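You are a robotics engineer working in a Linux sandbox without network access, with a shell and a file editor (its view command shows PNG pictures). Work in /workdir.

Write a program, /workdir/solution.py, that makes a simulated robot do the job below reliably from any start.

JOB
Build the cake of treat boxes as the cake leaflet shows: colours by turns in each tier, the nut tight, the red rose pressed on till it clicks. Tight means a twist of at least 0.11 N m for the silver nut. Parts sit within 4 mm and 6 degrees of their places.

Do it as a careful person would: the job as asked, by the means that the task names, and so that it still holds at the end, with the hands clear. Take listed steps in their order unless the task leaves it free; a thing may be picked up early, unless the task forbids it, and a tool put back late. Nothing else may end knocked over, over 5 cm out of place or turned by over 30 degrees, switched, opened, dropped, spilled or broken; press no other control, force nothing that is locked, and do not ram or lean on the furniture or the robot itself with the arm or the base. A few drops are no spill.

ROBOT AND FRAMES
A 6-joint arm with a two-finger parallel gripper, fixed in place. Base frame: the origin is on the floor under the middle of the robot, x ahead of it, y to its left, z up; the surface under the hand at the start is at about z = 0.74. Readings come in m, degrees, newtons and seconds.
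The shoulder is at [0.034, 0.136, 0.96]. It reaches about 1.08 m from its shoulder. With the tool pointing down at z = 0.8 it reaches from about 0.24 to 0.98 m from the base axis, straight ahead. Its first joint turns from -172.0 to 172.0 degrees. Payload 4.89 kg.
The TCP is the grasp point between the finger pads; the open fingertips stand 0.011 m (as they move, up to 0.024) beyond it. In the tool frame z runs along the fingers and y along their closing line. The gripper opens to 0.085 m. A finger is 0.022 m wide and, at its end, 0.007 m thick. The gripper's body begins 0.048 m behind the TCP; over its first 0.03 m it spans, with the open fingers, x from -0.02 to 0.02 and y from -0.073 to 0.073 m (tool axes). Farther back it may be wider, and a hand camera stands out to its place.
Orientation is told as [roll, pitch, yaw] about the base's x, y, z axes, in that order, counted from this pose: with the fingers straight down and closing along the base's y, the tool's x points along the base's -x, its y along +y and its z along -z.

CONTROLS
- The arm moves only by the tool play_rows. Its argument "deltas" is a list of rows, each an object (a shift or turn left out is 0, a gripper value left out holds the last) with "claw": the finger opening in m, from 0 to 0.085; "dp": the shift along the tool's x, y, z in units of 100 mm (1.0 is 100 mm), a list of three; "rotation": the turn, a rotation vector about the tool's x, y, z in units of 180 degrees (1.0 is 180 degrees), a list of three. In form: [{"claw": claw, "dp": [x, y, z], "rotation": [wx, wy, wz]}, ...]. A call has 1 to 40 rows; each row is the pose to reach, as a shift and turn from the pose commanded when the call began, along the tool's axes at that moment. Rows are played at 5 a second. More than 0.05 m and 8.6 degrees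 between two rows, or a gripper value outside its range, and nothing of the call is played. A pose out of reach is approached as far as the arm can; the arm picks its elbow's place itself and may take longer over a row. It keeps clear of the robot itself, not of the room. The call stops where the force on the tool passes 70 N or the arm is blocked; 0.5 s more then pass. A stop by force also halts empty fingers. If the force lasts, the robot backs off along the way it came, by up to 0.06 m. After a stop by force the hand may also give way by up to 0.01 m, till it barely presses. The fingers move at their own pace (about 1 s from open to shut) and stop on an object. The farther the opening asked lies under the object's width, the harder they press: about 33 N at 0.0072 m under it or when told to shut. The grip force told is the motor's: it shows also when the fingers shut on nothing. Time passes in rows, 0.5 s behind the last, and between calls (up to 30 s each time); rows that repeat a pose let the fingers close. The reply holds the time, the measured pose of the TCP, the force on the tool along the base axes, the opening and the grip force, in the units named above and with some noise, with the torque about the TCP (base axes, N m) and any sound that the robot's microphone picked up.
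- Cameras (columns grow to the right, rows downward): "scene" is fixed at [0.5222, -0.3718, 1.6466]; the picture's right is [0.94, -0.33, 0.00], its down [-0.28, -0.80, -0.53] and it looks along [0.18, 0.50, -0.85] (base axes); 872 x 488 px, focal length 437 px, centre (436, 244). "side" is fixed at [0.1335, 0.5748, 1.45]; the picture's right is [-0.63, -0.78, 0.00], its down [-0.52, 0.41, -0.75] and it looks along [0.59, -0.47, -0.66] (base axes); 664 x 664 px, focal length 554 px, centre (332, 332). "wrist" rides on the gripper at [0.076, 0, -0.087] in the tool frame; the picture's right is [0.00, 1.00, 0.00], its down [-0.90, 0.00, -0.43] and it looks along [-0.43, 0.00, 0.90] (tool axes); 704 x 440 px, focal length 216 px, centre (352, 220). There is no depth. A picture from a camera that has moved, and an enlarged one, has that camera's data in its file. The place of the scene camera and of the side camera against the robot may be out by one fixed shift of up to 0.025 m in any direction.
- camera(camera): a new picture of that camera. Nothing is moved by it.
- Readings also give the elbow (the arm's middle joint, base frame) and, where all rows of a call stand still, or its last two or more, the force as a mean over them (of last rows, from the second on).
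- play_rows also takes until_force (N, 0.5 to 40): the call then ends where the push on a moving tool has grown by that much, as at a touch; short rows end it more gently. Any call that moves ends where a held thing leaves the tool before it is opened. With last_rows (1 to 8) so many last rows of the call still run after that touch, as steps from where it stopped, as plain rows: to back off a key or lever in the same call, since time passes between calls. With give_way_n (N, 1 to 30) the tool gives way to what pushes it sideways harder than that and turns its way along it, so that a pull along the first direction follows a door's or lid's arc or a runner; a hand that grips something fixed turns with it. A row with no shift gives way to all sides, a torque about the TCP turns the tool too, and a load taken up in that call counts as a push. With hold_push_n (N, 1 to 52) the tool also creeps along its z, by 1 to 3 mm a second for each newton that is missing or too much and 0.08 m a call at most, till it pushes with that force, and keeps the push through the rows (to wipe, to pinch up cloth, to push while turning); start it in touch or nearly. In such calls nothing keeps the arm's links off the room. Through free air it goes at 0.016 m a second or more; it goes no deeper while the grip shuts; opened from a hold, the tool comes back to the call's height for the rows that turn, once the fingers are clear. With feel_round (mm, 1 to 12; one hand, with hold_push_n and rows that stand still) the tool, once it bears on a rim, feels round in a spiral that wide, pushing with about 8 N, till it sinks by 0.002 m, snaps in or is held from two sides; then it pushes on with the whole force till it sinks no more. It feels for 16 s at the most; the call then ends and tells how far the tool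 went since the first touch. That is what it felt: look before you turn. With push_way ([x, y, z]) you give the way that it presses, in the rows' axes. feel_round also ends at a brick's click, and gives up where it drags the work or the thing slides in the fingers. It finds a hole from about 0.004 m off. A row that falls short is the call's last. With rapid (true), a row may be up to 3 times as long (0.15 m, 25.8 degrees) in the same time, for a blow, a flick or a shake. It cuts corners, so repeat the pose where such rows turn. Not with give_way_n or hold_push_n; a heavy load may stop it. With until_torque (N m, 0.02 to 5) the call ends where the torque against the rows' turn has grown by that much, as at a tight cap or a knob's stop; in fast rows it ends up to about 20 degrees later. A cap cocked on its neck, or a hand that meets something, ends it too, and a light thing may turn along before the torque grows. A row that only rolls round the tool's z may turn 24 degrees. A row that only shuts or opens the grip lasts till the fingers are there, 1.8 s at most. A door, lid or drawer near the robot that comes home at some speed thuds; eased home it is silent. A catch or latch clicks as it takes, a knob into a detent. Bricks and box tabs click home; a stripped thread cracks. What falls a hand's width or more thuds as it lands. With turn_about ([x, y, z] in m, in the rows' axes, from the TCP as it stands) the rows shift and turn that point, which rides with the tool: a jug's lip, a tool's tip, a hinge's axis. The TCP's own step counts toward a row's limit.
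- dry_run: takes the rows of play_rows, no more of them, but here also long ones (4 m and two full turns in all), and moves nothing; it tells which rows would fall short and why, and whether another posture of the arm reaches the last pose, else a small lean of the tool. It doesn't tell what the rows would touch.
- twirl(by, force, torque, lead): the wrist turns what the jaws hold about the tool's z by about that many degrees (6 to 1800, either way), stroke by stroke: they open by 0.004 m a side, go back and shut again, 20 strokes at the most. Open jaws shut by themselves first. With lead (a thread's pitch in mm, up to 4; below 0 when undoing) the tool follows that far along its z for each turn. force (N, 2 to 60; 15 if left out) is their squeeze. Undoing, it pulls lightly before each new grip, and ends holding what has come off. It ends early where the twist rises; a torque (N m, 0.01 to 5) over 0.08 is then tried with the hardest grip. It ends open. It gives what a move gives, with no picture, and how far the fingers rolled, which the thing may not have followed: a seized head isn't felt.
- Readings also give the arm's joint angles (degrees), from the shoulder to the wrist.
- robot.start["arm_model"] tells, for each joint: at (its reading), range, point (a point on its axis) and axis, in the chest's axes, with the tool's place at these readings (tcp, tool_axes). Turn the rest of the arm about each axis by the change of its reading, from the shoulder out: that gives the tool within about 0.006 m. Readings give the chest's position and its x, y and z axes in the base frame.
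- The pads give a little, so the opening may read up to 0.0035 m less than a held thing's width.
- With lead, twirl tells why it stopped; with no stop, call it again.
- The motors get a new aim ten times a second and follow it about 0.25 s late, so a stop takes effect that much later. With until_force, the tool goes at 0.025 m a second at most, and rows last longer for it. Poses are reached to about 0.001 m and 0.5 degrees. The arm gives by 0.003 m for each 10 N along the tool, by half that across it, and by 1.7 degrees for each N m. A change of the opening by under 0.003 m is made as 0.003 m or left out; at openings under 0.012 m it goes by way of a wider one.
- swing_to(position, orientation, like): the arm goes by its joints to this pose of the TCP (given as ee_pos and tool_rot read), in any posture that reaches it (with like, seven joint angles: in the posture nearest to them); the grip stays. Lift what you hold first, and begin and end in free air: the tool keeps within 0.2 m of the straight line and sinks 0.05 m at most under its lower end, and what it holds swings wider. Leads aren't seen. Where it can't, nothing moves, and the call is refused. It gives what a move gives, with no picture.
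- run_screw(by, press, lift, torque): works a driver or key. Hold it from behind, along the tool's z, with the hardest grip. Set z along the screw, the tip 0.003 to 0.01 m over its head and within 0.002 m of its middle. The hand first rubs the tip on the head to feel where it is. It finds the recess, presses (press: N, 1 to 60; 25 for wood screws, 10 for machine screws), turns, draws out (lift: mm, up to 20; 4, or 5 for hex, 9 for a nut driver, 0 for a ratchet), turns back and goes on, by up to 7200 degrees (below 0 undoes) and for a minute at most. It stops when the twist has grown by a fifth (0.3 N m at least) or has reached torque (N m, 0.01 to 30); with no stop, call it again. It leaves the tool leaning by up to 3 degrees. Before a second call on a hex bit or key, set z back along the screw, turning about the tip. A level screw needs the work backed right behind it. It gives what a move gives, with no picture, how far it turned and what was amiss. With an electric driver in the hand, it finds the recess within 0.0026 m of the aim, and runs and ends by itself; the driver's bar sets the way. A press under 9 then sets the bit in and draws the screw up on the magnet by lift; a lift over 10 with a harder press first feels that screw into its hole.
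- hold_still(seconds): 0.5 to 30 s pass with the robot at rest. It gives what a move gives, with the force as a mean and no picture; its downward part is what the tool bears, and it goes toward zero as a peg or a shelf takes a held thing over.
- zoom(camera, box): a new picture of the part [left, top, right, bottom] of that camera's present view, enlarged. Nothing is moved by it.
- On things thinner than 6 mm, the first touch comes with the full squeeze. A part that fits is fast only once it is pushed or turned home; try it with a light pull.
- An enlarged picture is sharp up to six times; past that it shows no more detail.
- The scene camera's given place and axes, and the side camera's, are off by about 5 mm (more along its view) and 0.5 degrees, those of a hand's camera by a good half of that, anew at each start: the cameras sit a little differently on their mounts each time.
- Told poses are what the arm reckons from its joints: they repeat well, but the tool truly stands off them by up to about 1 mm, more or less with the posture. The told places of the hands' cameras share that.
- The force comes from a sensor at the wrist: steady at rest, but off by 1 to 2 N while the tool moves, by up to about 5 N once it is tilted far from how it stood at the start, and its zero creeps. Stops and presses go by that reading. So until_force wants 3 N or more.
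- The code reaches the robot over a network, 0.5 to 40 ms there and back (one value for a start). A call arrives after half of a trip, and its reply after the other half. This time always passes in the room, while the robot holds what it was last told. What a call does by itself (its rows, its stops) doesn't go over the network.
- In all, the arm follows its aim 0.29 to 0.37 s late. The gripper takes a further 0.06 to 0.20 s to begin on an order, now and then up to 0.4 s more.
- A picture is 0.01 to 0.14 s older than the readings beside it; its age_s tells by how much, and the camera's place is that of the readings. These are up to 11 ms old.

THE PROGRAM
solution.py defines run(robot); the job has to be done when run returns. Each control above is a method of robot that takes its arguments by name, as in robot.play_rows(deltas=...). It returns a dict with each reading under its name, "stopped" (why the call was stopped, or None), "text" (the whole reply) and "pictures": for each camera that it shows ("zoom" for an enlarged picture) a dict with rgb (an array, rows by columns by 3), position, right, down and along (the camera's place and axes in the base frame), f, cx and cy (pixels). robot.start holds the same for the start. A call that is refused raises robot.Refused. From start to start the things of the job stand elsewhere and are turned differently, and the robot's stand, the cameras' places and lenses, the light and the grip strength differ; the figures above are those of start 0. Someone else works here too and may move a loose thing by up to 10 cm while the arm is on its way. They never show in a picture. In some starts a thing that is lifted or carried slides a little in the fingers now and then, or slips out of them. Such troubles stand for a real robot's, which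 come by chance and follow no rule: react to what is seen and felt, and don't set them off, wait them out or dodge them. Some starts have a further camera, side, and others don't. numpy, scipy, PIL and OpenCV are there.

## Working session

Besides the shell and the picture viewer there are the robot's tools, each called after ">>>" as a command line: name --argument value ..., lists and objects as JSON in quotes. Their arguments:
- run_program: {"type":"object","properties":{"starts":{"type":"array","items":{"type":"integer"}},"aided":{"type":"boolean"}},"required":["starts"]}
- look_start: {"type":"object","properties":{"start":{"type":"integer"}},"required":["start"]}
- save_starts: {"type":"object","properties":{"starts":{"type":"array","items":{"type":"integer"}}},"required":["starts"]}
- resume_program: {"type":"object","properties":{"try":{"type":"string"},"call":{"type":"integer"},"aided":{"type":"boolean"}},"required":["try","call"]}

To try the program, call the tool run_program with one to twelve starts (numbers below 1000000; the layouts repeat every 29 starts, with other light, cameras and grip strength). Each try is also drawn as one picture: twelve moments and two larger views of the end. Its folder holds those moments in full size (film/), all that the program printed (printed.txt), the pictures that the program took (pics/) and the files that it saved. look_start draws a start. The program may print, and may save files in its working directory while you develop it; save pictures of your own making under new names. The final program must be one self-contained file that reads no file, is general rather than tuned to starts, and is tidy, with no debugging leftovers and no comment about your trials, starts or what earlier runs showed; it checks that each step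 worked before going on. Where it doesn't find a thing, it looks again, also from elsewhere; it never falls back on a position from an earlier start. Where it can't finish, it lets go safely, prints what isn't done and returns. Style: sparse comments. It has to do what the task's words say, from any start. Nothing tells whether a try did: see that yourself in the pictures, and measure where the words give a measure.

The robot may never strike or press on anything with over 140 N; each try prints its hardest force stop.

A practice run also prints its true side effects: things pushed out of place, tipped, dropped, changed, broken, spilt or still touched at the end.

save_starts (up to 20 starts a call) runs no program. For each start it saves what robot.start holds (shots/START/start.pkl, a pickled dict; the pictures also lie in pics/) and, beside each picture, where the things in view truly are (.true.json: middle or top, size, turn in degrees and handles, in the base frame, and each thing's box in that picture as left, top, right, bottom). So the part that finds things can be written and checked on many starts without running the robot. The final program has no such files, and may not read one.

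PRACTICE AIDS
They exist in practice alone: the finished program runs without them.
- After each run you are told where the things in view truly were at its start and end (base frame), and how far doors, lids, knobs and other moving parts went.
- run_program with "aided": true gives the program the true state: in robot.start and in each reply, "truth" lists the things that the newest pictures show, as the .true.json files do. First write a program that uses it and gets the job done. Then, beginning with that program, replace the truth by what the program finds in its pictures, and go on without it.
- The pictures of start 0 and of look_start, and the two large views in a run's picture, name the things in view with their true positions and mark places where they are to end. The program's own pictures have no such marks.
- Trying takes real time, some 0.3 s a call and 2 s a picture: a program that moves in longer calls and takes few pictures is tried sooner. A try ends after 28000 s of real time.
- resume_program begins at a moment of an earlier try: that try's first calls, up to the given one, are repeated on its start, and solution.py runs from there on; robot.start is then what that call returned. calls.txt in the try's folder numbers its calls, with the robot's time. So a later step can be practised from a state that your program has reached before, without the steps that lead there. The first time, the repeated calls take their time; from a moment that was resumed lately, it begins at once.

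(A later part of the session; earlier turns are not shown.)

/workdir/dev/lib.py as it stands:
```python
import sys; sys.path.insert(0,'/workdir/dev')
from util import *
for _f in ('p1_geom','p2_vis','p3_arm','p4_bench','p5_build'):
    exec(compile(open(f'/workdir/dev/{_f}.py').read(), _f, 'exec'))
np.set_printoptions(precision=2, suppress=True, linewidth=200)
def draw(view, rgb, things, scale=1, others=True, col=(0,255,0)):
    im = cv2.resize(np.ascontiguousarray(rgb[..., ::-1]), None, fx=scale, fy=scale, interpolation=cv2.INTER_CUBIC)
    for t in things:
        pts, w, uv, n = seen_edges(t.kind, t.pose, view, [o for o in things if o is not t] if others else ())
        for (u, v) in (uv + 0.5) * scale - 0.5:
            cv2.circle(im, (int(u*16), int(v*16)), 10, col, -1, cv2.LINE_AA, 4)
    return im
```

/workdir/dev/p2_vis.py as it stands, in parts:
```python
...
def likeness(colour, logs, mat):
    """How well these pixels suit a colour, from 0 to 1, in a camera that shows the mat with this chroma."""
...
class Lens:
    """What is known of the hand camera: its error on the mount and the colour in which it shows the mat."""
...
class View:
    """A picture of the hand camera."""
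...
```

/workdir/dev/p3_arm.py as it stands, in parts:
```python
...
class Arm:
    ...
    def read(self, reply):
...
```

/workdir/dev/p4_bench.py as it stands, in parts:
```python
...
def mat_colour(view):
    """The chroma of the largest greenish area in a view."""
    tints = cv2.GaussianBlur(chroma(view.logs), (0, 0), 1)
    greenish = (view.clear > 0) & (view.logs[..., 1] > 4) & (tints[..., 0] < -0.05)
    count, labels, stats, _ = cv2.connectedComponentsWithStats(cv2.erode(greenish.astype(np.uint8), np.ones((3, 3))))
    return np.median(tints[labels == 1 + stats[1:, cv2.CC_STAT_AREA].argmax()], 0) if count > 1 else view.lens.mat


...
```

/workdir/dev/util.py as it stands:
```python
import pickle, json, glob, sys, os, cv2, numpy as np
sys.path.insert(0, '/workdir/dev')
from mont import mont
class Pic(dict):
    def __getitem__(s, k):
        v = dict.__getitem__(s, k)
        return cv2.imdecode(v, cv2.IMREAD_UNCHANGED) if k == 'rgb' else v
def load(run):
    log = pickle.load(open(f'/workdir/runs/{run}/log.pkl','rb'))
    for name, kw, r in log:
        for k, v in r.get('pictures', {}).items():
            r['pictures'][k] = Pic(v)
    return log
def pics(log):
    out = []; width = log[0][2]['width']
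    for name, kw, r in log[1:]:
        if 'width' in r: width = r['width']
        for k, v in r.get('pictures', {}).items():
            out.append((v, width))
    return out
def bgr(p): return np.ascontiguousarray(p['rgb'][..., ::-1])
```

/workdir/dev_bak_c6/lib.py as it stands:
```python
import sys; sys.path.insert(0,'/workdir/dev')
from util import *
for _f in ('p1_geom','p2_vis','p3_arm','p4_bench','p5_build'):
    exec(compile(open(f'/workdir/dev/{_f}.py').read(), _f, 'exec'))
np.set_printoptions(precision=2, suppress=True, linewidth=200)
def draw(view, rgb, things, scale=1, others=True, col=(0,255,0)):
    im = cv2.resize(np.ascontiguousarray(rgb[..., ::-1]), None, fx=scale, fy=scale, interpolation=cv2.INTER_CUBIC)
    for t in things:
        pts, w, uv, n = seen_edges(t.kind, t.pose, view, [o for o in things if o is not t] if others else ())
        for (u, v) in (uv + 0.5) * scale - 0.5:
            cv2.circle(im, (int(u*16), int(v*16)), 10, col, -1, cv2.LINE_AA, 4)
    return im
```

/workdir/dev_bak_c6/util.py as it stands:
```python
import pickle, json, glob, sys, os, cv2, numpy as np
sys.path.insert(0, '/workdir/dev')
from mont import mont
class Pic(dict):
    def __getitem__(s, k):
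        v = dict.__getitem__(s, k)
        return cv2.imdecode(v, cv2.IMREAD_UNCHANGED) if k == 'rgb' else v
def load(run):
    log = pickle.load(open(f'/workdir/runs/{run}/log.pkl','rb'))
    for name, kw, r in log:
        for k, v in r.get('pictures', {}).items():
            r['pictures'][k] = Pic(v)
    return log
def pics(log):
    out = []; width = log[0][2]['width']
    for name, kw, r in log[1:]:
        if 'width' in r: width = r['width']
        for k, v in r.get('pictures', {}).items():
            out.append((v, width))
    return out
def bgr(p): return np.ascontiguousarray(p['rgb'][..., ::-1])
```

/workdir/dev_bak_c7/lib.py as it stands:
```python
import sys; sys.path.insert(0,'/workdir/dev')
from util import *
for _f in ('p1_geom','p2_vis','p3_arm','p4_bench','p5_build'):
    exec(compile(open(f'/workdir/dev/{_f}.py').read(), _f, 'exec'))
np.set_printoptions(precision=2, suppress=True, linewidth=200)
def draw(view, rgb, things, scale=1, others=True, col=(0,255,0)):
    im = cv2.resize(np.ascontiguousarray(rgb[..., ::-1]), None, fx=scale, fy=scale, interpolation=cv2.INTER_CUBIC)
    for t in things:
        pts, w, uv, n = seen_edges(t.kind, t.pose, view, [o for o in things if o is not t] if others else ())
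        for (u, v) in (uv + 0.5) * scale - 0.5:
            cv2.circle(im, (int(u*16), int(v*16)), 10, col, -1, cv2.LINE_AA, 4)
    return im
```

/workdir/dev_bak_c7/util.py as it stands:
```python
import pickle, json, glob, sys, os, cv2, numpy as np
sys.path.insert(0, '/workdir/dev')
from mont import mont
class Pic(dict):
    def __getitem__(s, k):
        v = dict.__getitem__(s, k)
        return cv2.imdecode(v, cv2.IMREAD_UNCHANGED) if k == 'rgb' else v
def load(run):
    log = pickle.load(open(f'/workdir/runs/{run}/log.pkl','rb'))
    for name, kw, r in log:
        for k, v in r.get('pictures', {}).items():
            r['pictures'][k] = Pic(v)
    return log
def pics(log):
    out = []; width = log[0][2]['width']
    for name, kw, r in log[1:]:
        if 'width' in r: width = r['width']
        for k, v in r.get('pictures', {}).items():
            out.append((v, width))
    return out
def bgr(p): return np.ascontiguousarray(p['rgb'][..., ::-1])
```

```bash
cd /workdir && export OMP_NUM_THREADS=1 && cat > dev/t_light.py <<'E'
exec(open('/workdir/dev/lib.py').read())
rows=[]
for d in glob.glob('/workdir/shots/*'):
    k=int(d.split('/')[-1]); st=pickle.load(open(d+'/start.pkl','rb')); p=st['pictures']['wrist']
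    lens=Lens(); v=View(p,0.085,lens); lens.mat=mat_colour(v)
    m=cv2.erode(((likeness('mat',v.logs,lens.mat)>0.8)&(v.clear>0)).astype(np.uint8),np.ones((5,5)))>0
    g=np.asarray(p['rgb'],np.float32); hp=g[...,0]-g[...,1]; hp-=cv2.GaussianBlur(hp,(0,0),2)
    gr=np.abs(cv2.Laplacian(cv2.GaussianBlur(g[...,1],(0,0),0.5),-1))
    rows.append((k,np.median(g[...,1][m]),(g.min(2)>245).mean()*100,*(lens.mat*100),hp[m].std(),np.percentile(gr,99.5),m.mean()*100))
rows=np.array(rows)
for j,n in enumerate(('matG','clip%','r-g','b-g','grain','sharp','mat%'),1):
    o=rows[np.argsort(rows[:,j])]
    print(n,'low',' '.join('%d:%.1f'%(r[0],r[j]) for r in o[:6]),'| med %.1f | high'%np.median(o[:,j]),' '.join('%d:%.1f'%(r[0],r[j]) for r in o[-7:]))
E
python3 dev/t_light.py
```

```text
matG low 137:90.0 49:96.0 191:99.0 192:101.0 28:102.0 132:103.0 | med 125.0 | high 180:148.0 152:149.0 174:149.0 10:152.0 193:155.0 185:156.0 26:168.0
clip% low 3:0.0 194:0.0 134:0.0 176:0.0 159:0.0 165:0.0 | med 0.0 | high 167:1.1 138:1.2 177:2.3 152:3.6 1:5.3 193:6.3 26:10.3
r-g low 190:-23.9 144:-21.4 13:-21.1 143:-21.1 191:-20.9 176:-20.5 | med -14.4 | high 116:-9.6 135:-9.0 186:-8.9 134:-8.8 139:-8.3 163:-6.7 137:-6.1
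b-g low 192:-17.7 135:-16.8 141:-16.3 188:-16.2 134:-16.0 12:-15.8 | med -9.7 | high 132:-4.7 138:-4.5 144:-4.0 1:-4.0 177:-3.5 190:-2.9 143:-1.2
grain low 137:0.7 166:0.8 159:0.8 153:0.8 140:0.8 11:0.8 | med 1.0 | high 161:1.5 155:1.5 191:1.5 141:1.6 124:1.6 150:1.6 20:1.6
sharp low 125:29.9 124:31.0 120:33.9 140:35.6 121:35.7 170:36.6 | med 73.0 | high 0:155.7 167:155.8 23:162.4 195:163.4 155:167.1 148:167.5 26:195.0
mat% low 156:1.6 163:2.1 154:2.5 122:2.6 158:2.6 162:2.6 | med 7.6 | high 177:14.4 16:14.5 2:14.8 193:15.1 167:18.2 195:18.7 119:18.9
```

```bash
cd /workdir && ls && ls dev && wc -l dev/p*.py && cat dev/p1_geom.py
```

```text
dev
dev_bak_c6
dev_bak_c7
pics
runs
shots
solution.py
start0
base0.py
dev_029.py
dims.py
dims2.py
dims3.py
exp.py
extract.py
final.py
final_v1.py
fliptest.py
hook.py
lastcake.py
lib.py
mk.sh
mont.py
off.py
p1_geom.py
p2_vis.py
p3_arm.py
p47.pkl
p4_bench.py
p4_old.py
p5_build.py
p5_old.py
p5_v14.py
raw.py
replay.py
res_nut.py
showlog.py
snaps.py
sol_017.py
sol_022.py
stress.py
stress2.py
sum.py
t_47.py
t_c26.py
t_check.py
t_collar.py
t_collar2.py
t_crop.py
t_exp.py
t_find.py
t_follow.py
t_g20.py
t_grasps.py
t_hand.py
t_hand2.py
t_hit.py
t_leaf.py
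t_leaf2.py
t_leaf3.py
t_light.py
t_mom.py
t_mount.py
t_nut3.py
t_nutlog.py
t_odd.py
t_odd1.py
t_odd2.py
t_out.py
t_ov.py
t_ov2.py
t_reg.py
t_replay.py
t_rim.py
t_rim2.py
t_rim3.py
t_stock.py
t_stock2.py
t_surv.py
t_survey.py
t_tw.py
t_wr.py
tri.py
util.py
x0.pkl
   266 dev/p1_geom.py
   364 dev/p2_vis.py
   138 dev/p3_arm.py
   171 dev/p4_bench.py
    79 dev/p4_old.py
   630 dev/p5_build.py
   312 dev/p5_old.py
   507 dev/p5_v14.py
  2467 total
"""Builds the two-tier cake of treat boxes that the leaflet shows.

Parts are found and measured by fitting their edges to pictures of the hand camera.
Poses are 4 x 4 matrices in the base frame; lengths are in m, angles in radians.
"""
import collections
import contextlib
import copy
import functools
import itertools

import cv2
import numpy as np
from numpy.linalg import inv, norm
from scipy.spatial.transform import Rotation

MM = 0.001
DEG = np.pi / 180
X, Y, Z = np.eye(3)


# ---------------------------------------------------------------- poses

def rot(vector):
    return Rotation.from_rotvec(vector).as_matrix()


def rotvec(matrix):
    return Rotation.from_matrix(matrix).as_rotvec()


def frame(p=(0, 0, 0), R=np.eye(3)):
    T = np.eye(4)
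    T[:3, :3], T[:3, 3] = R, p
    return T


def apply(T, points):
    return points @ T[:3, :3].T + T[:3, 3]


def shifted(T, by):
    return frame(T[:3, 3] + by, T[:3, :3])


def wrap(angle):
    return (angle + np.pi) % (2 * np.pi) - np.pi


def flat(angle):
    return np.array([np.cos(angle), np.sin(angle), 0.0])


def swing(axis):
    """The smallest turn that takes the vertical to this axis, as a rotation vector."""
    across = np.array([-axis[1], axis[0], 0.0])
    if norm(across) < 1e-9:
        return np.pi * X * (axis[2] < 0)
    return across * np.arctan2(norm(across), axis[2]) / norm(across)


def tilt(T):
    return norm(swing(T[:3, 2]))


def yaw(T):
    level = rot(-swing(T[:3, 2])) @ T[:3, :3]
    return np.arctan2(level[1, 0], level[0, 0])


def apart(A, B):
    return norm(A[:2, 3] - B[:2, 3])


# ---------------------------------------------------------------- shapes

class Prism:
    """A convex prism along z, with sample points on the edges that show in a picture."""

    def __init__(self, outline, low, high, top=0.0, bottom=0.0, sides=0.0, rings=(), creases=True, hollow=None):
        self.hollow = hollow  # the radius and the floor's height of a dish
        side = np.roll(outline, -1, 0) - outline
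        length = norm(side, axis=1)
        along = np.c_[side / length[:, None], np.zeros(len(side))]
        count = len(outline)
        self.normals = np.vstack([np.cross(along, Z), -Z, Z])
        self.offsets = np.r_[(self.normals[:count, :2] * outline).sum(1), -low, high]
        self.corners = np.vstack([np.c_[outline, np.full(count, z)] for z in (low, high)])
        ends = np.r_[0, np.cumsum(length)]
        step = np.clip(ends[-1] / 70, 1.6 * MM, 4.5 * MM)
        rows = []  # point, tangent, the two faces, sharp, weight
        for s in np.arange(step / 2, ends[-1], step):
            k = np.searchsorted(ends, s) - 1
            at = outline[k] + along[k, :2] * (s - ends[k])
            rows += [[*at, low, *along[k], k, count, creases, bottom],
                     [*at, high, *along[k], k, count + 1, creases, top]]
        for k, z in itertools.product(range(count), np.arange(low + step / 2, high, step)):
            rows.append([*outline[k], z, *Z, k, (k - 1) % count, along[k] @ along[k - 1] < 0.9, sides])
        for radius, upper in rings:
            for a in np.linspace(0, 2 * np.pi, int(np.clip(radius / MM * 1.5, 24, 120)), endpoint=False):
                rows.append([*(radius * flat(a) + Z * (high if upper else low)), *flat(a + np.pi / 2),
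                             count + upper, count + upper, 1, 1.0])
        self.samples = np.array([row for row in rows if row[9] > 0], float).reshape(-1, 10)

    def edges(self, eye):
        s = self.samples
        height = self.normals @ eye - self.offsets
        a, b = height[s[:, 6].astype(int)], height[s[:, 7].astype(int)]
        return s[np.where(s[:, 8] > 0, np.maximum(a, b) > 0.07 * norm(eye), a * b < 0)]

    def hides(self, points, eye):
        start = points @ self.normals.T - self.offsets + 0.5 * MM
        rate = (eye - points) @ self.normals.T
        cross = -start / np.where(np.abs(rate) < 1e-12, 1e-12, rate)
        return np.where(rate < 0, cross, 0).max(1).clip(0) < np.where(rate >= 0, cross, 1).min(1).clip(None, 1)

    def distance(self, points):
        gap = (points @ self.normals.T - self.offsets).max(1)
        if self.hollow:
            radius, floor = self.hollow
            gap = np.maximum(gap, np.minimum(radius - norm(points[:, :2], axis=1), points[:, 2] - floor))
        return gap


def drum(radius, low, high, **drawn):
    angles = np.linspace(0, 2 * np.pi, 96 if radius > 0.03 else 40, endpoint=False)
    return Prism(radius * 1.0005 * np.c_[np.cos(angles), np.sin(angles)], low, high, **drawn)


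def block(x, y, z):
    return Prism(np.array([[x[0], y[0]], [x[1], y[0]], [x[1], y[1]], [x[0], y[1]]]), *z)


class Kind:
    """A kind of part. Its origin is on its underside, below the place where it is gripped."""

    def __init__(self, name, solids, patches, width=0.0, grip=0.0, ledge=0.0, trim=(), count=1, orbit=None):
        self.name, self.solids, self.trim, self.count = name, solids, list(trim), count
        self.width, self.grip = width, grip  # the width gripped and the fingertips' height
        self.ledge = ledge  # the fingers stay above this height
        self.orbit = orbit  # a box's origin is this far from the cake's axis; None for round parts
        self.patches = {colour: np.array(rows, float) for colour, rows in patches.items()}  # point, normal
        self.corners = np.vstack([solid.corners for solid in solids])
        self.surface = np.vstack([self.corners] + [solid.samples[:, :3] for solid in solids])[::2]
        self.height = self.corners[:, 2].max()
        self.middle = (self.corners.min(0) + self.corners.max(0)) / 2
        self.radius = norm(self.corners - self.middle, axis=1).max()
        self.over = frame(self.height * Z, rot(np.pi * X))  # turns the part upside down

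    def edges(self, eye):
        """Points, tangents and weights of the edges seen from eye, in the part's frame."""
        found = []
        for piece in self.solids + self.trim:
            s = piece.edges(eye)
            for other in self.solids:
                if other is not piece and len(s):
                    s = s[~other.hides(s[:, :3], eye)]
            found.append(s)
        s = np.vstack(found)
        return s[:, :3], s[:, 3:6], s[:, 9]

    def hides(self, points, eye):
        return np.any([solid.hides(points, eye) for solid in self.solids], 0)

    def colours(self, pose, eye):
        """For each colour, the points that should show it to this eye when the part is at this pose."""
        eye, seen = apply(inv(pose), eye), {}
        for colour, rows in self.patches.items():
            facing = ((eye - rows[:, :3]) * rows[:, 3:]).sum(1) > 0.35 * norm(eye)
            mirrors_mat = (colour == "steel") & (rows[:, 3:] @ pose[2, :3] < 0.45)
            points = rows[facing & ~mirrors_mat, :3]
            points = points[~self.hides(points, eye)]
            if len(points):
                seen[colour] = apply(pose, points)
        return seen

    def distance(self, points):
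        return np.min([solid.distance(points) for solid in self.solids], 0)


def face_patch(radius, z, up=1, count=8):
    return [[*(radius * flat(a) + z * Z), *(up * Z)] for a in np.arange(count) * 2 * np.pi / count]


def wall_patch(radius, *heights):
    return [[*(radius * flat(a) + z * Z), *flat(a)] for a in np.arange(12) * np.pi / 6 for z in heights]


def wedge(name, colour, bloom, slices, outer, high, orbit, handle):
    half = np.pi / slices

    def outline(inset):
        gap, radius, tip = 0.45 * MM + inset, outer - inset, 9.75 * MM + inset
        reach = half - np.arcsin(gap / radius)
        nose = tip * np.tan(half) - gap / np.cos(half)
        arc = [radius * flat(a)[:2] for a in np.linspace(-reach, reach, 15)]
        return np.array([[tip, -nose], *arc, [tip, nose]]) - [orbit, 0]

    body = Prism(outline(0.35 * MM), 0, high - 0.2 * MM, bottom=0.4, sides=0.4)
    lid = Prism(outline(0), high - 5 * MM, high, top=1.0)
    ribbon = Prism(outline(0.1 * MM), 0.3 * high, 0.3 * high + 6 * MM, top=0.3, bottom=0.3)
    ribbon.samples[:, 7] = ribbon.samples[:, 6]
    grid = np.array([[x, y, high - 2.5 * MM] for x in np.arange(-orbit, outer - orbit, outer / 14)
                     for y in np.arange(-5, 6) * outer / 14])
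    grid = grid[(grid @ lid.normals[:-2].T - lid.offsets[:-2]).max(1) < -3 * MM]
    skin = [[x, y, high, *Z] for x, y, _ in grid if np.hypot(x, y) > handle + 3 * MM]
    skin += [[x, y, 0, *-Z] for x, y, _ in grid[::2]]
    for *at, _, face, _, _, _ in lid.samples[::4, [0, 1, 2, 6, 7, 8, 9]]:
        skin += [[*at, z * high, *lid.normals[int(face)]] for z in (0.15, 0.75)]
    marks = face_patch(0.4 * handle, high + 15 * MM, count=5) + wall_patch(handle, high + 7 * MM)
    return Kind(name, [body, lid, drum(handle, high, high + 15 * MM)], {colour: skin, bloom: marks},
                2 * handle, high + 2 * MM, high, [ribbon], slices // 2, orbit)


FLOOR, RIM, ROD_TOP, SMALL_FLOOR = 26 * MM, 32 * MM, 144 * MM, 3 * MM

STAND = Kind("large plate", [drum(88.05 * MM, 22.5 * MM, RIM, top=1.0, bottom=0.3, rings=[(83.95 * MM, True)],
                                  hollow=(83.95 * MM, FLOOR)),
                             drum(3 * MM, FLOOR, ROD_TOP, sides=2.0), drum(60 * MM, 0, 22.5 * MM)],
             {"white": face_patch(70 * MM, RIM, count=16) + face_patch(40 * MM, RIM)})
OUTLINE = Kind("large plate", [drum(88.2 * MM, 22.5 * MM, RIM, top=1.0, bottom=1.0, creases=False)], {})
COLUMN = Kind("column", [drum(9 * MM, 0, 43 * MM, top=1.0, bottom=0.5, sides=0.7,
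                              rings=[(3.5 * MM, True), (3.5 * MM, False)])],
              {"white": face_patch(6.2 * MM, 43 * MM) + face_patch(6.2 * MM, 0, -1)
               + wall_patch(9 * MM, 6 * MM, 16 * MM, 27 * MM, 37 * MM)}, 18 * MM, 27 * MM)
PLATE = Kind("small plate", [drum(56 * MM, 0, 9 * MM, top=1.0, bottom=0.3, rings=[(53.5 * MM, True)],
                                  hollow=(53.5 * MM, SMALL_FLOOR)),
                             drum(9 * MM, 9 * MM, 50 * MM, top=0.7, sides=0.3, rings=[(3.5 * MM, True)])],
             {"white": face_patch(42 * MM, 9 * MM, count=12) + face_patch(42 * MM, 0, -1, 12)
              + face_patch(6.2 * MM, 50 * MM)}, 18 * MM, 30 * MM, 9 * MM)
COLLAR = Kind("collar", [drum(7.2 * MM, 0, 2.4 * MM, bottom=1.0, sides=1.0)], {})
NUT = Kind("silver nut", [drum(11.8 * MM, 2.4 * MM, 12 * MM, top=1.0, bottom=0.4, sides=0.3, rings=[(3.4 * MM, True)]),
                          drum(7.2 * MM, 0, 2.4 * MM, bottom=0.7, sides=0.5, rings=[(3.4 * MM, False)])],
           {"steel": face_patch(7.5 * MM, 12 * MM) + face_patch(9.5 * MM, 2.4 * MM, -1)
            + wall_patch(11.8 * MM, 5 * MM, 9.5 * MM)}, 23.6 * MM, 2 * MM)
ROSE = Kind("red rose", [drum(14 * MM, 0, 11 * MM, top=1.0, bottom=1.0, sides=1.0),
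                         drum(14.2 * MM, 11 * MM, 28 * MM, top=0.15, sides=0.15)],
            {"red": face_patch(5 * MM, 28 * MM) + face_patch(10 * MM, 28 * MM)
             + wall_patch(14.2 * MM, 15 * MM, 21 * MM),
             "leaf": wall_patch(14 * MM, 3 * MM, 6 * MM) + face_patch(9 * MM, 0, -1)}, 30.4 * MM, 3 * MM)
PINK = wedge("large pink box", "pink", "red", 8, 82.3 * MM, 40 * MM, 68 * MM, 9 * MM)
BLUE = wedge("large blue box", "blue", "ivory", 8, 82.3 * MM, 40 * MM, 68 * MM, 9 * MM)
GREEN = wedge("small green box", "green", "coral", 6, 51.8 * MM, 30 * MM, 39 * MM, 8 * MM)
CREAM = wedge("small cream box", "cream", "navy", 6, 51.8 * MM, 30 * MM, 39 * MM, 8 * MM)

# Ranges of log(red / green) and log(blue / green), counted from the mat's colour.
COLOURS = {"mat": (-0.08, 0.05, -0.05, 0.07), "green": (-0.08, 0.09, -0.07, 0.05), "blue": (0.05, 0.22, 0.25, 0.55),
           "pink": (0.28, 0.75, 0.12, 0.28), "cream": (0.18, 0.33, -0.08, 0.06), "white": (0.1, 0.3, 0.02, 0.17),
           "ivory": (0.15, 0.45, -0.2, 0.17), "steel": (0.09, 0.4, -0.06, 0.18), "red": (0.8, 3.0, 0.0, 0.7),
           "coral": (0.5, 1.5, 0.05, 0.5), "navy": (-0.05, 0.45, 0.33, 1.5), "leaf": (-0.8, 0.0, -0.35, 0.02)}


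class Thing:
    def __init__(self, kind, pose, score=1.0):
        self.kind, self.pose, self.score = kind, pose, score

    @property
    def middle(self):
        return apply(self.pose, self.kind.middle)

    @property
    def corners(self):
        return apply(self.pose, self.kind.corners)

    def distance(self, points):
        return self.kind.distance(apply(inv(self.pose), points))
```

```bash
cd /workdir && cat dev/p2_vis.py
```

```text
# ---------------------------------------------------------------- seeing

MOUNT = frame([76.3 * MM, 0.15 * MM, -86.8 * MM], rot(90 * DEG * Z) @ rot(-25.5 * DEG * X))  # camera in the tool frame
CELL = 1 * MM  # a pixel of a plan
BINS = 8  # edge directions in a plan
DARK = 8  # added to a pixel's values before their logarithm is taken
BURNT = np.log(250 + DARK)


def fingertip(opening):
    """How far the fingertips stand beyond the TCP."""
    return np.interp(opening, [0, 0.018, 0.03, 0.05, 0.07, 0.085], [0.024, 0.0243, 0.0235, 0.0212, 0.0163, 0.0111])


def hand_boxes(opening):
    """The fingers and the palm as ranges of x, y and z in the tool frame."""
    tip, y = fingertip(opening), opening / 2
    finger = [((-0.011, 0.011), (y, y + 0.007), (tip - 0.038, tip)),
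              ((-0.011, 0.011), (y + 0.005, y + 0.014), (tip - 0.04, tip - 0.013)),
              ((-0.018, 0.018), (y, y + 0.03), (-0.08, tip - 0.04))]
    palm = ((-0.02, 0.02), (-0.07, 0.07), (-0.08, -0.045))
    return finger + [(x, (-far, -near), z) for x, (near, far), z in finger] + [palm]


@functools.cache
def hand_points(millimetres):
    """Points on the surface of the hand and its camera at this opening."""
    body, camera = ((-0.04, 0.04), (-0.04, 0.04), (-0.29, -0.078)), ((0.04, 0.095), (-0.025, 0.025), (-0.125, -0.072))
    points = []
    for box in np.array(hand_boxes(millimetres * MM) + [body, camera]):
        step = 4 * MM if box[2, 1] > 0 else 10 * MM
        cloud = np.array(list(itertools.product(*[np.linspace(a, b, 2 + int((b - a) / step)) for a, b in box])))
        points.append(cloud[((cloud == box[:, 0]) | (cloud == box[:, 1])).any(1)])
    return np.vstack(points)


def chroma(logs):
    return logs[..., [0, 2]] - logs[..., 1:2]


def likeness(colour, logs, mat):
    """How well these pixels suit a colour, from 0 to 1, in a camera that shows the mat with this chroma."""
    low, high = np.array(COLOURS[colour], np.float32).reshape(2, 2).T + mat
    tints = chroma(logs)
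    more = np.float32(-0.15 if colour == "mat" else 0.15) * (logs > BURNT)  # burnt out, a pixel suits any pale part
    off = np.maximum(np.maximum(low - tints - more[..., [0, 2]], tints - more[..., 1:2] - high), 0)
    return np.exp(-0.5 * (off ** 2).sum(-1) / 0.035 ** 2)


def sample(image, uv):
    uv = uv.astype(np.float32)
    return cv2.remap(image, uv[..., 0], uv[..., 1], cv2.INTER_LINEAR)


class Lens:
    """What is known of the hand camera: its error on the mount and the colour in which it shows the mat."""

    def __init__(self):
        self.error = np.eye(4)
        self.mat = np.zeros(2, np.float32)


class View:
    """A picture of the hand camera."""

    def __init__(self, picture, opening, lens):
        self.lens, self.f = lens, picture["f"]
        self.centre = np.array([picture["cx"], picture["cy"]]) - 0.5
        axes = np.array([picture["right"], picture["down"], picture["along"]]).T
        self.tool = frame(picture["position"], rot(rotvec(axes))) @ inv(MOUNT)
        self.logs = np.log(cv2.GaussianBlur(np.asarray(picture["rgb"], np.float32), (0, 0), 0.8) + DARK)
        self.clear = np.zeros(self.logs.shape[:2], np.float32)
        self.clear[4:-4, 4:-4] = 1
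        for box in hand_boxes(opening):
            corners = apply(self.tool, np.array(list(itertools.product(*box))))
            hull = cv2.convexHull(self.project(corners).clip(-9999, 9999).astype(np.int32))
            cv2.fillConvexPoly(self.clear, hull, 0)
            cv2.polylines(self.clear, [hull], True, 0, 1 + int(self.f / 60))

    @property
    def camera(self):
        return self.tool @ self.lens.error @ MOUNT

    @property
    def eye(self):
        return self.camera[:3, 3]

    def pixels(self, points):
        return points[..., :2] / np.maximum(points[..., 2:], 1e-3) * self.f + self.centre

    def project(self, points):
        return self.pixels(apply(inv(self.camera), points))

    def on_level(self, uv, z):
        rays = np.c_[(uv - self.centre) / self.f, np.ones(len(uv))] @ self.camera[:3, :3].T
        return self.eye + rays * (z - self.eye[2]) / np.minimum(rays[:, 2:], -0.05)

    def shows(self, points, others=()):
        shown = sample(self.clear, self.project(points)[None])[0] > 0.99
        for other in others:
            back = inv(other.pose)
            shown &= ~other.kind.hides(apply(back, points), apply(back, self.eye))
        return shown

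    def masked(self):
        """The same view, showing only where the mat is."""
        other = copy.copy(self)
        mat = likeness("mat", cv2.GaussianBlur(self.logs, (0, 0), 1), self.lens.mat)
        other.logs = np.dstack([4.8 - np.clip(2 * mat - 0.5, 0, 1)] * 3)
        return other

    def crossings(self, uv, normals, reach):
        """The picture's edges along these normals: offsets in pixels and strengths from 0 to 1."""
        steps = np.arange(-reach - 2, reach + 3)
        line = uv[:, None] + normals[:, None] * steps[:, None]
        tangents = (normals[:, ::-1] * [1, -1])[:, None]
        profile = sum(sample(self.logs, line + k * tangents) for k in (-1.5, 0, 1.5)) / 3
        # Halfway between the logarithm and plain brightness, so that blur shifts an edge little.
        slope = norm(profile[:, 2:] - profile[:, :-2], axis=2) * np.exp(0.7 * (profile[:, 1:-1].mean(2) - 4.8))
        before, peak, after = slope[:, :-2], slope[:, 1:-1], slope[:, 2:]
        is_peak = (peak >= before) & (peak > after) & (sample(self.clear, line[:, 2:-2]) > 0.99)
        offsets = steps[2:-2] + is_peak * 0.5 * (before - after) / np.minimum(before - 2 * peak + after, -1e-9)
        return offsets, is_peak * peak ** 2 / (peak ** 2 + 0.07 ** 2)


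def seen_edges(kind, pose, view, others=()):
    """The part's edges that a view shows, with their pixels and normals."""
    points, tangents, weights = kind.edges(apply(inv(pose), view.eye))
    if len(points):
        shown = view.shows(apply(pose, points), others)
        points, tangents, weights = points[shown], tangents[shown], weights[shown]
    uv = view.project(apply(pose, points))
    run = view.project(apply(pose, points + 1e-4 * tangents)) - uv
    return points, weights, uv, run[:, ::-1] * [1, -1] / (norm(run, axis=1, keepdims=True) + 1e-12)


def solve(kind, views, state, spread, reach, others=()):
    """Fits the numbers x for which state(x), a part's pose and the camera's error, lays its edges on the pictures'.

    spread is the doubt in each number beforehand, reach how far off an edge may lie.
    """
    x = np.zeros(len(spread))
    for blur in (reach, max(reach / 3, 0.5 * MM), 0.4 * MM):
        pose, error = state(x)
        nudged = [state(x + 1e-5 * e) for e in np.eye(len(x))]
        rows = []
        for view in views:
            view.lens.error = error
            points, weights, uv, normals = seen_edges(kind, pose, view, others)
            if len(points) < 8:
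                continue
            pixel = norm(apply(pose, kind.middle) - view.eye) / view.f
            moved = np.array([view.pixels(apply(inv(view.tool @ e @ MOUNT) @ T, points)) for T, e in nudged])
            slopes = ((moved - uv) * normals).sum(2).T * pixel / 1e-5
            offsets, strengths = view.crossings(uv, normals, int(np.ceil(2.2 * blur / pixel)) + 2)
            trust = weights / max(weights.sum(), 40) / (0.06 * MM + 0.1 * pixel) ** 2
            rows.append((slopes, offsets * pixel, strengths, trust, pixel))
        change = np.zeros(len(x))
        for width in blur * 0.8 ** np.arange(6):
            lhs, rhs = np.diag(spread ** -2.0), -x / spread ** 2
            for slopes, offsets, strengths, trust, pixel in rows:
                misses = offsets - (slopes @ change)[:, None]
                near = strengths * np.exp(-0.5 * (misses / max(width, 0.8 * pixel)) ** 2)
                total = near.sum(1) + 1e-9
                weighted = slopes.T * trust * total / (total + 0.2)
                lhs, rhs = lhs + weighted @ slopes, rhs + weighted @ ((near * offsets).sum(1) / total)
            change = np.linalg.solve(lhs, rhs)
        x = x + change
    pose, error = state(x)
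    for view in views:
        view.lens.error = error
    return pose


def fit(kind, pose, views, shift=3 * MM, rise=2 * MM, lean=5 * DEG, spin=10 * DEG, reach=2 * MM, others=()):
    """The pose near this one that suits the views best."""
    middle = apply(pose, kind.middle)
    error = views[0].lens.error

    def state(x):
        return frame(middle + x[:3], rot(x[3:])) @ shifted(pose, -middle), error

    return solve(kind, views, state, np.array([shift, shift, rise, lean, lean, spin]), reach, others)


def agreement(kind, pose, views, others=()):
    """How far the views bear out the part's edges and its colours at this pose, each from 0 to 1."""
    edges, weight, colours = 0.0, 0.0, {}
    for view in views:
        points, weights, uv, normals = seen_edges(kind, pose, view, others)
        if len(points) < 8:
            continue
        pixel = norm(apply(pose, kind.middle) - view.eye) / view.f
        slack = max(0.9, (0.8 if kind is ROSE else 0.45) * MM / pixel)
        offsets, strengths = view.crossings(uv, normals, int(2 * slack) + 2)
        edges += weights @ (np.sqrt(strengths) * np.exp(-0.5 * (offsets / slack) ** 4)).max(1)
        weight += weights.sum()
        for colour, spots in kind.colours(pose, view.eye).items():
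            suits = likeness(colour, sample(view.logs, view.project(spots)[None])[0], view.lens.mat)
            colours.setdefault(colour, []).extend(suits[view.shows(spots, others)])
    means = [np.mean(values) for values in colours.values() if len(values)]
    suits = np.prod(np.add(means, 0.02)) ** (1 / len(means)) if means else 0.8 * (kind is NUT)
    return edges / max(weight, 15), suits


class Plan:
    """A view redrawn as seen from straight above, for trying many poses at once."""

    def __init__(self, view, low, high, level):
        self.view, self.low, self.level = view, np.asarray(low), level
        x, y = np.meshgrid(*[np.arange(a, b, CELL) for a, b in zip(low, high)], indexing="ij")
        uv = view.project(np.dstack([x, y, np.full_like(x, level)]))
        shrink = CELL * view.f / norm(np.r_[np.add(low, high) / 2, level] - view.eye)
        self.logs = logs = sample(cv2.GaussianBlur(view.logs, (0, 0), max(0.3, 0.45 * shrink)), uv)
        self.clear = cv2.erode((sample(view.clear, uv) > 0.99).astype(np.float32), np.ones((3, 3)), borderValue=0)
        bright = cv2.GaussianBlur(logs[..., 1], (0, 0), 1.5)
        paler = np.clip((bright - cv2.morphologyEx(bright, cv2.MORPH_OPEN, np.ones((55, 55)))) / 0.12 - 1, 0, 1)
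        self.maps = {"green": likeness("green", logs, view.lens.mat) * paler * self.clear}
        dx, dy = np.gradient(logs, axis=(0, 1))
        slopes = [norm(dx * np.cos(a) + dy * np.sin(a), axis=2) for a in np.arange(BINS) * np.pi / BINS]
        edges = []
        for k in range(BINS):
            clean = np.maximum(slopes[k] - 1.2 * slopes[k - BINS // 2], 0).astype(np.float32)
            edges.append(cv2.GaussianBlur(clean ** 2 / (clean ** 2 + 0.04 ** 2) * self.clear, (0, 0), 0.9))
        self.edges = np.array(edges)

    def colour(self, name):
        if name not in self.maps:
            self.maps[name] = likeness(name, self.logs, self.view.lens.mat) * self.clear
        return self.maps[name]

    def discount(self, things):
        """Blanks the colours that these known parts account for."""
        for thing in things:
            for name, solid in itertools.product(thing.kind.patches, thing.kind.solids):
                index = self.index(np.zeros((1, 2)), apply(thing.pose, solid.corners))[0]
                outline = cv2.convexHull(np.c_[np.divmod(index, self.clear.shape[1])[::-1]].astype(np.int32))
                cv2.fillConvexPoly(self.colour(name), outline, 0)

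    def index(self, places, points):
        """The flat pixel indices of these points when they are shifted to each of the places."""
        eye = self.view.eye
        scale = ((eye[2] - self.level) / (eye[2] - points[:, 2]) / CELL).astype(np.float32)
        rest = ((eye[:2] - self.low) / CELL + points[:, :2] * scale[:, None] + 0.5).astype(np.float32)
        places = (places - eye[:2]).astype(np.float32)
        i, j = [(places[:, k, None] * scale + rest[:, k]).astype(np.int32).clip(0, size - 1)
                for k, size in enumerate(self.clear.shape)]
        return i * self.clear.shape[1] + j

    def propose(self, kind, places, rests, most):
        """The likeliest poses of a part with its middle over one of the places, lying as one of rests does."""
        level = (apply(rests[0], kind.middle)[2] + apply(rests[0], kind.corners)[:, 2].max()) / 2
        for name, size in zip(kind.colours(rests[0], 100 * Z), (1, int(2 * kind.radius / CELL))):
            near = cv2.dilate(cv2.blur(self.colour(name), (7, 7)), np.ones((size + 12, size + 12)))
            places = places[near.ravel()[self.index(places, level * Z[None])[:, 0]] > 0.3]
        if not len(places):
            return []
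        rests = [shifted(rest, -apply(rest, kind.middle) * [1, 1, 0]) for rest in rests]
        scores = np.zeros((len(rests), len(places)), np.float32)
        for score, rest in zip(scores, rests):
            suits = [self.colour(name).ravel()[self.index(places, spots)].mean(1) + 0.02
                     for name, spots in kind.colours(rest, 100 * Z).items()]
            suits = np.prod(suits, 0) ** (1 / max(len(suits), 1)) * np.ones(len(places))
            hopeful = suits > 0.35
            points, tangents, weights = kind.edges(apply(inv(rest), 100 * Z))
            run = tangents @ rest[:3, :3].T
            bins = np.round((np.arctan2(run[:, 1], run[:, 0]) + np.pi / 2) / np.pi * BINS).astype(int) % BINS
            found = self.edges.ravel()[self.index(places[hopeful], apply(rest, points)) + bins * self.clear.size]
            score[hopeful] = suits[hopeful] * (found @ weights) / weights.sum()
        proposals = []
        while len(proposals) < most and scores.max() > 0.12:
            k, n = np.unravel_index(scores.argmax(), scores.shape)
            proposals.append(Thing(kind, shifted(rests[k], [*places[n], 0]), scores[k, n]))
            scores[:, norm(places - places[n], axis=1) < 0.012 + 0.3 * kind.radius] = 0
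        return proposals


def grid(low, high, step=2 * MM):
    return np.dstack(np.meshgrid(*[np.arange(a, b, step) for a, b in zip(low, high)])).reshape(-1, 2)


def resting(kind, level, tipped, step=None):
    """The poses of a part that is tipped so and rests on this level, at every turn about the vertical."""
    step = step or (7.5 * DEG if kind.orbit or tipped[2, 2] ** 2 < 0.99 else 2 * np.pi)
    at = (level - (kind.corners @ tipped[2]).min()) * Z
    return [frame(at, rot(a * Z) @ tipped) for a in np.arange(0, 2 * np.pi - step / 2, step)]


def usual_rests(kind, level):
    """A part's poses standing and lying, in groups."""
    if kind.orbit:
        sides = [rot(swing(-normal)).T for normal in (*kind.solids[0].normals[[0, -4]], X)]
    else:
        sides = [rot(90 * DEG * Y)] * (kind in (COLUMN, ROSE))
    return [resting(kind, level, tipped) for tipped in [np.eye(3), *sides]]


def odd_rests(kind, level):
    """A part's poses at every tilt, in groups."""
    groups = []
    for lean in np.arange(0, 91 if kind in (COLUMN, NUT) else 181, 22.5 if kind.orbit else 15) * DEG:
        count = max(1, round(14 * np.sin(lean))) if kind.orbit else 1
        groups += [resting(kind, level, rot(lean * flat(2 * np.pi * k / count)))[::2] for k in range(count)]
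    return groups


def overlap(thing, others):
    """Whether the part would fill room that one of the others takes up."""
    inner = [0.4 * solid.corners.mean(0) + 0.6 * solid.corners[::5] for solid in thing.kind.solids]
    inner = apply(thing.pose, np.vstack(inner))
    return any(other.distance(inner).min() < 0 for other in others if apart(other.pose, thing.pose) < 0.16)


def exposure(thing, views, others):
    """The share of the part that the others leave uncovered in the view that shows it best."""
    points = apply(thing.pose, thing.kind.surface[::4])
    return max(view.shows(points, others).mean() for view in views)


def surest_first(things):
    return sorted(things, key=lambda thing: -thing.score)


def search(kind, plans, places, groups, known, most, views=None, guesses=()):
    """The parts of this kind that the plans show over these places, the surest first."""
    views = views or [plan.view for plan in plans]
    proposals = [thing for plan in plans for rests in groups for thing in plan.propose(kind, places, rests, most)]
    proposals = (thing.pose for thing in surest_first(proposals) if not overlap(thing, known))
    candidates = []
    for pose in [*guesses, *itertools.islice(proposals, 60)]:
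        others = [other for other in known if apart(other.pose, pose) < 0.2]
        for lean, rise, reach in ((0.01, 0.3, 1.5), (12, 5, 4), (12, 5, 2)):
            pose = fit(kind, pose, views, rise=rise * MM, lean=lean * DEG, reach=reach * MM, others=others)
            thing = Thing(kind, pose, np.prod(agreement(kind, pose, views, others)) - 0.2 * lean * DEG)
            thing.score *= min(1, exposure(thing, views, others) / 0.6)
            candidates.append(thing)
            if thing.score > 0.9:
                break
    found = []
    for thing in surest_first(candidates):
        if not overlap(thing, known + found):
            found.append(thing)
    return found


def collar_side(pose, views):
    """The nut's pose, turned over if the views show its collar on the other side."""
    other = fit(NUT, pose @ NUT.over @ frame(-COLLAR.height * Z), views, 1 * MM, 1 * MM, 2 * DEG, reach=1 * MM)
    upturned, upright = sorted((pose, other), key=lambda T: T[2, 2])
    above, below = [agreement(COLLAR, T, views)[0] for T in (upturned, upright)]
    note("collar %.2f %.2f" % (above, below))
    return upturned if above > max(below, 0.38) else upright


def calibrate(pose, views, rise):
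    """Finds the camera's error on its mount, and the large plate's pose, from views of the plate from several sides."""
    spread = np.array([5 * MM, 5 * MM, rise] + [5 * MM] * 3 + [0.3 * DEG] * 3)
    for kind, seen, reach in ((OUTLINE, [view.masked() for view in views], 8 * MM), (STAND, views, 1 * MM)):
        camera = views[0].lens.error @ MOUNT
        pose = solve(kind, seen, lambda x: (shifted(pose, x[:3]), camera @ frame(x[3:6], rot(x[6:])) @ inv(MOUNT)),
                     spread, reach)
    return pose
```

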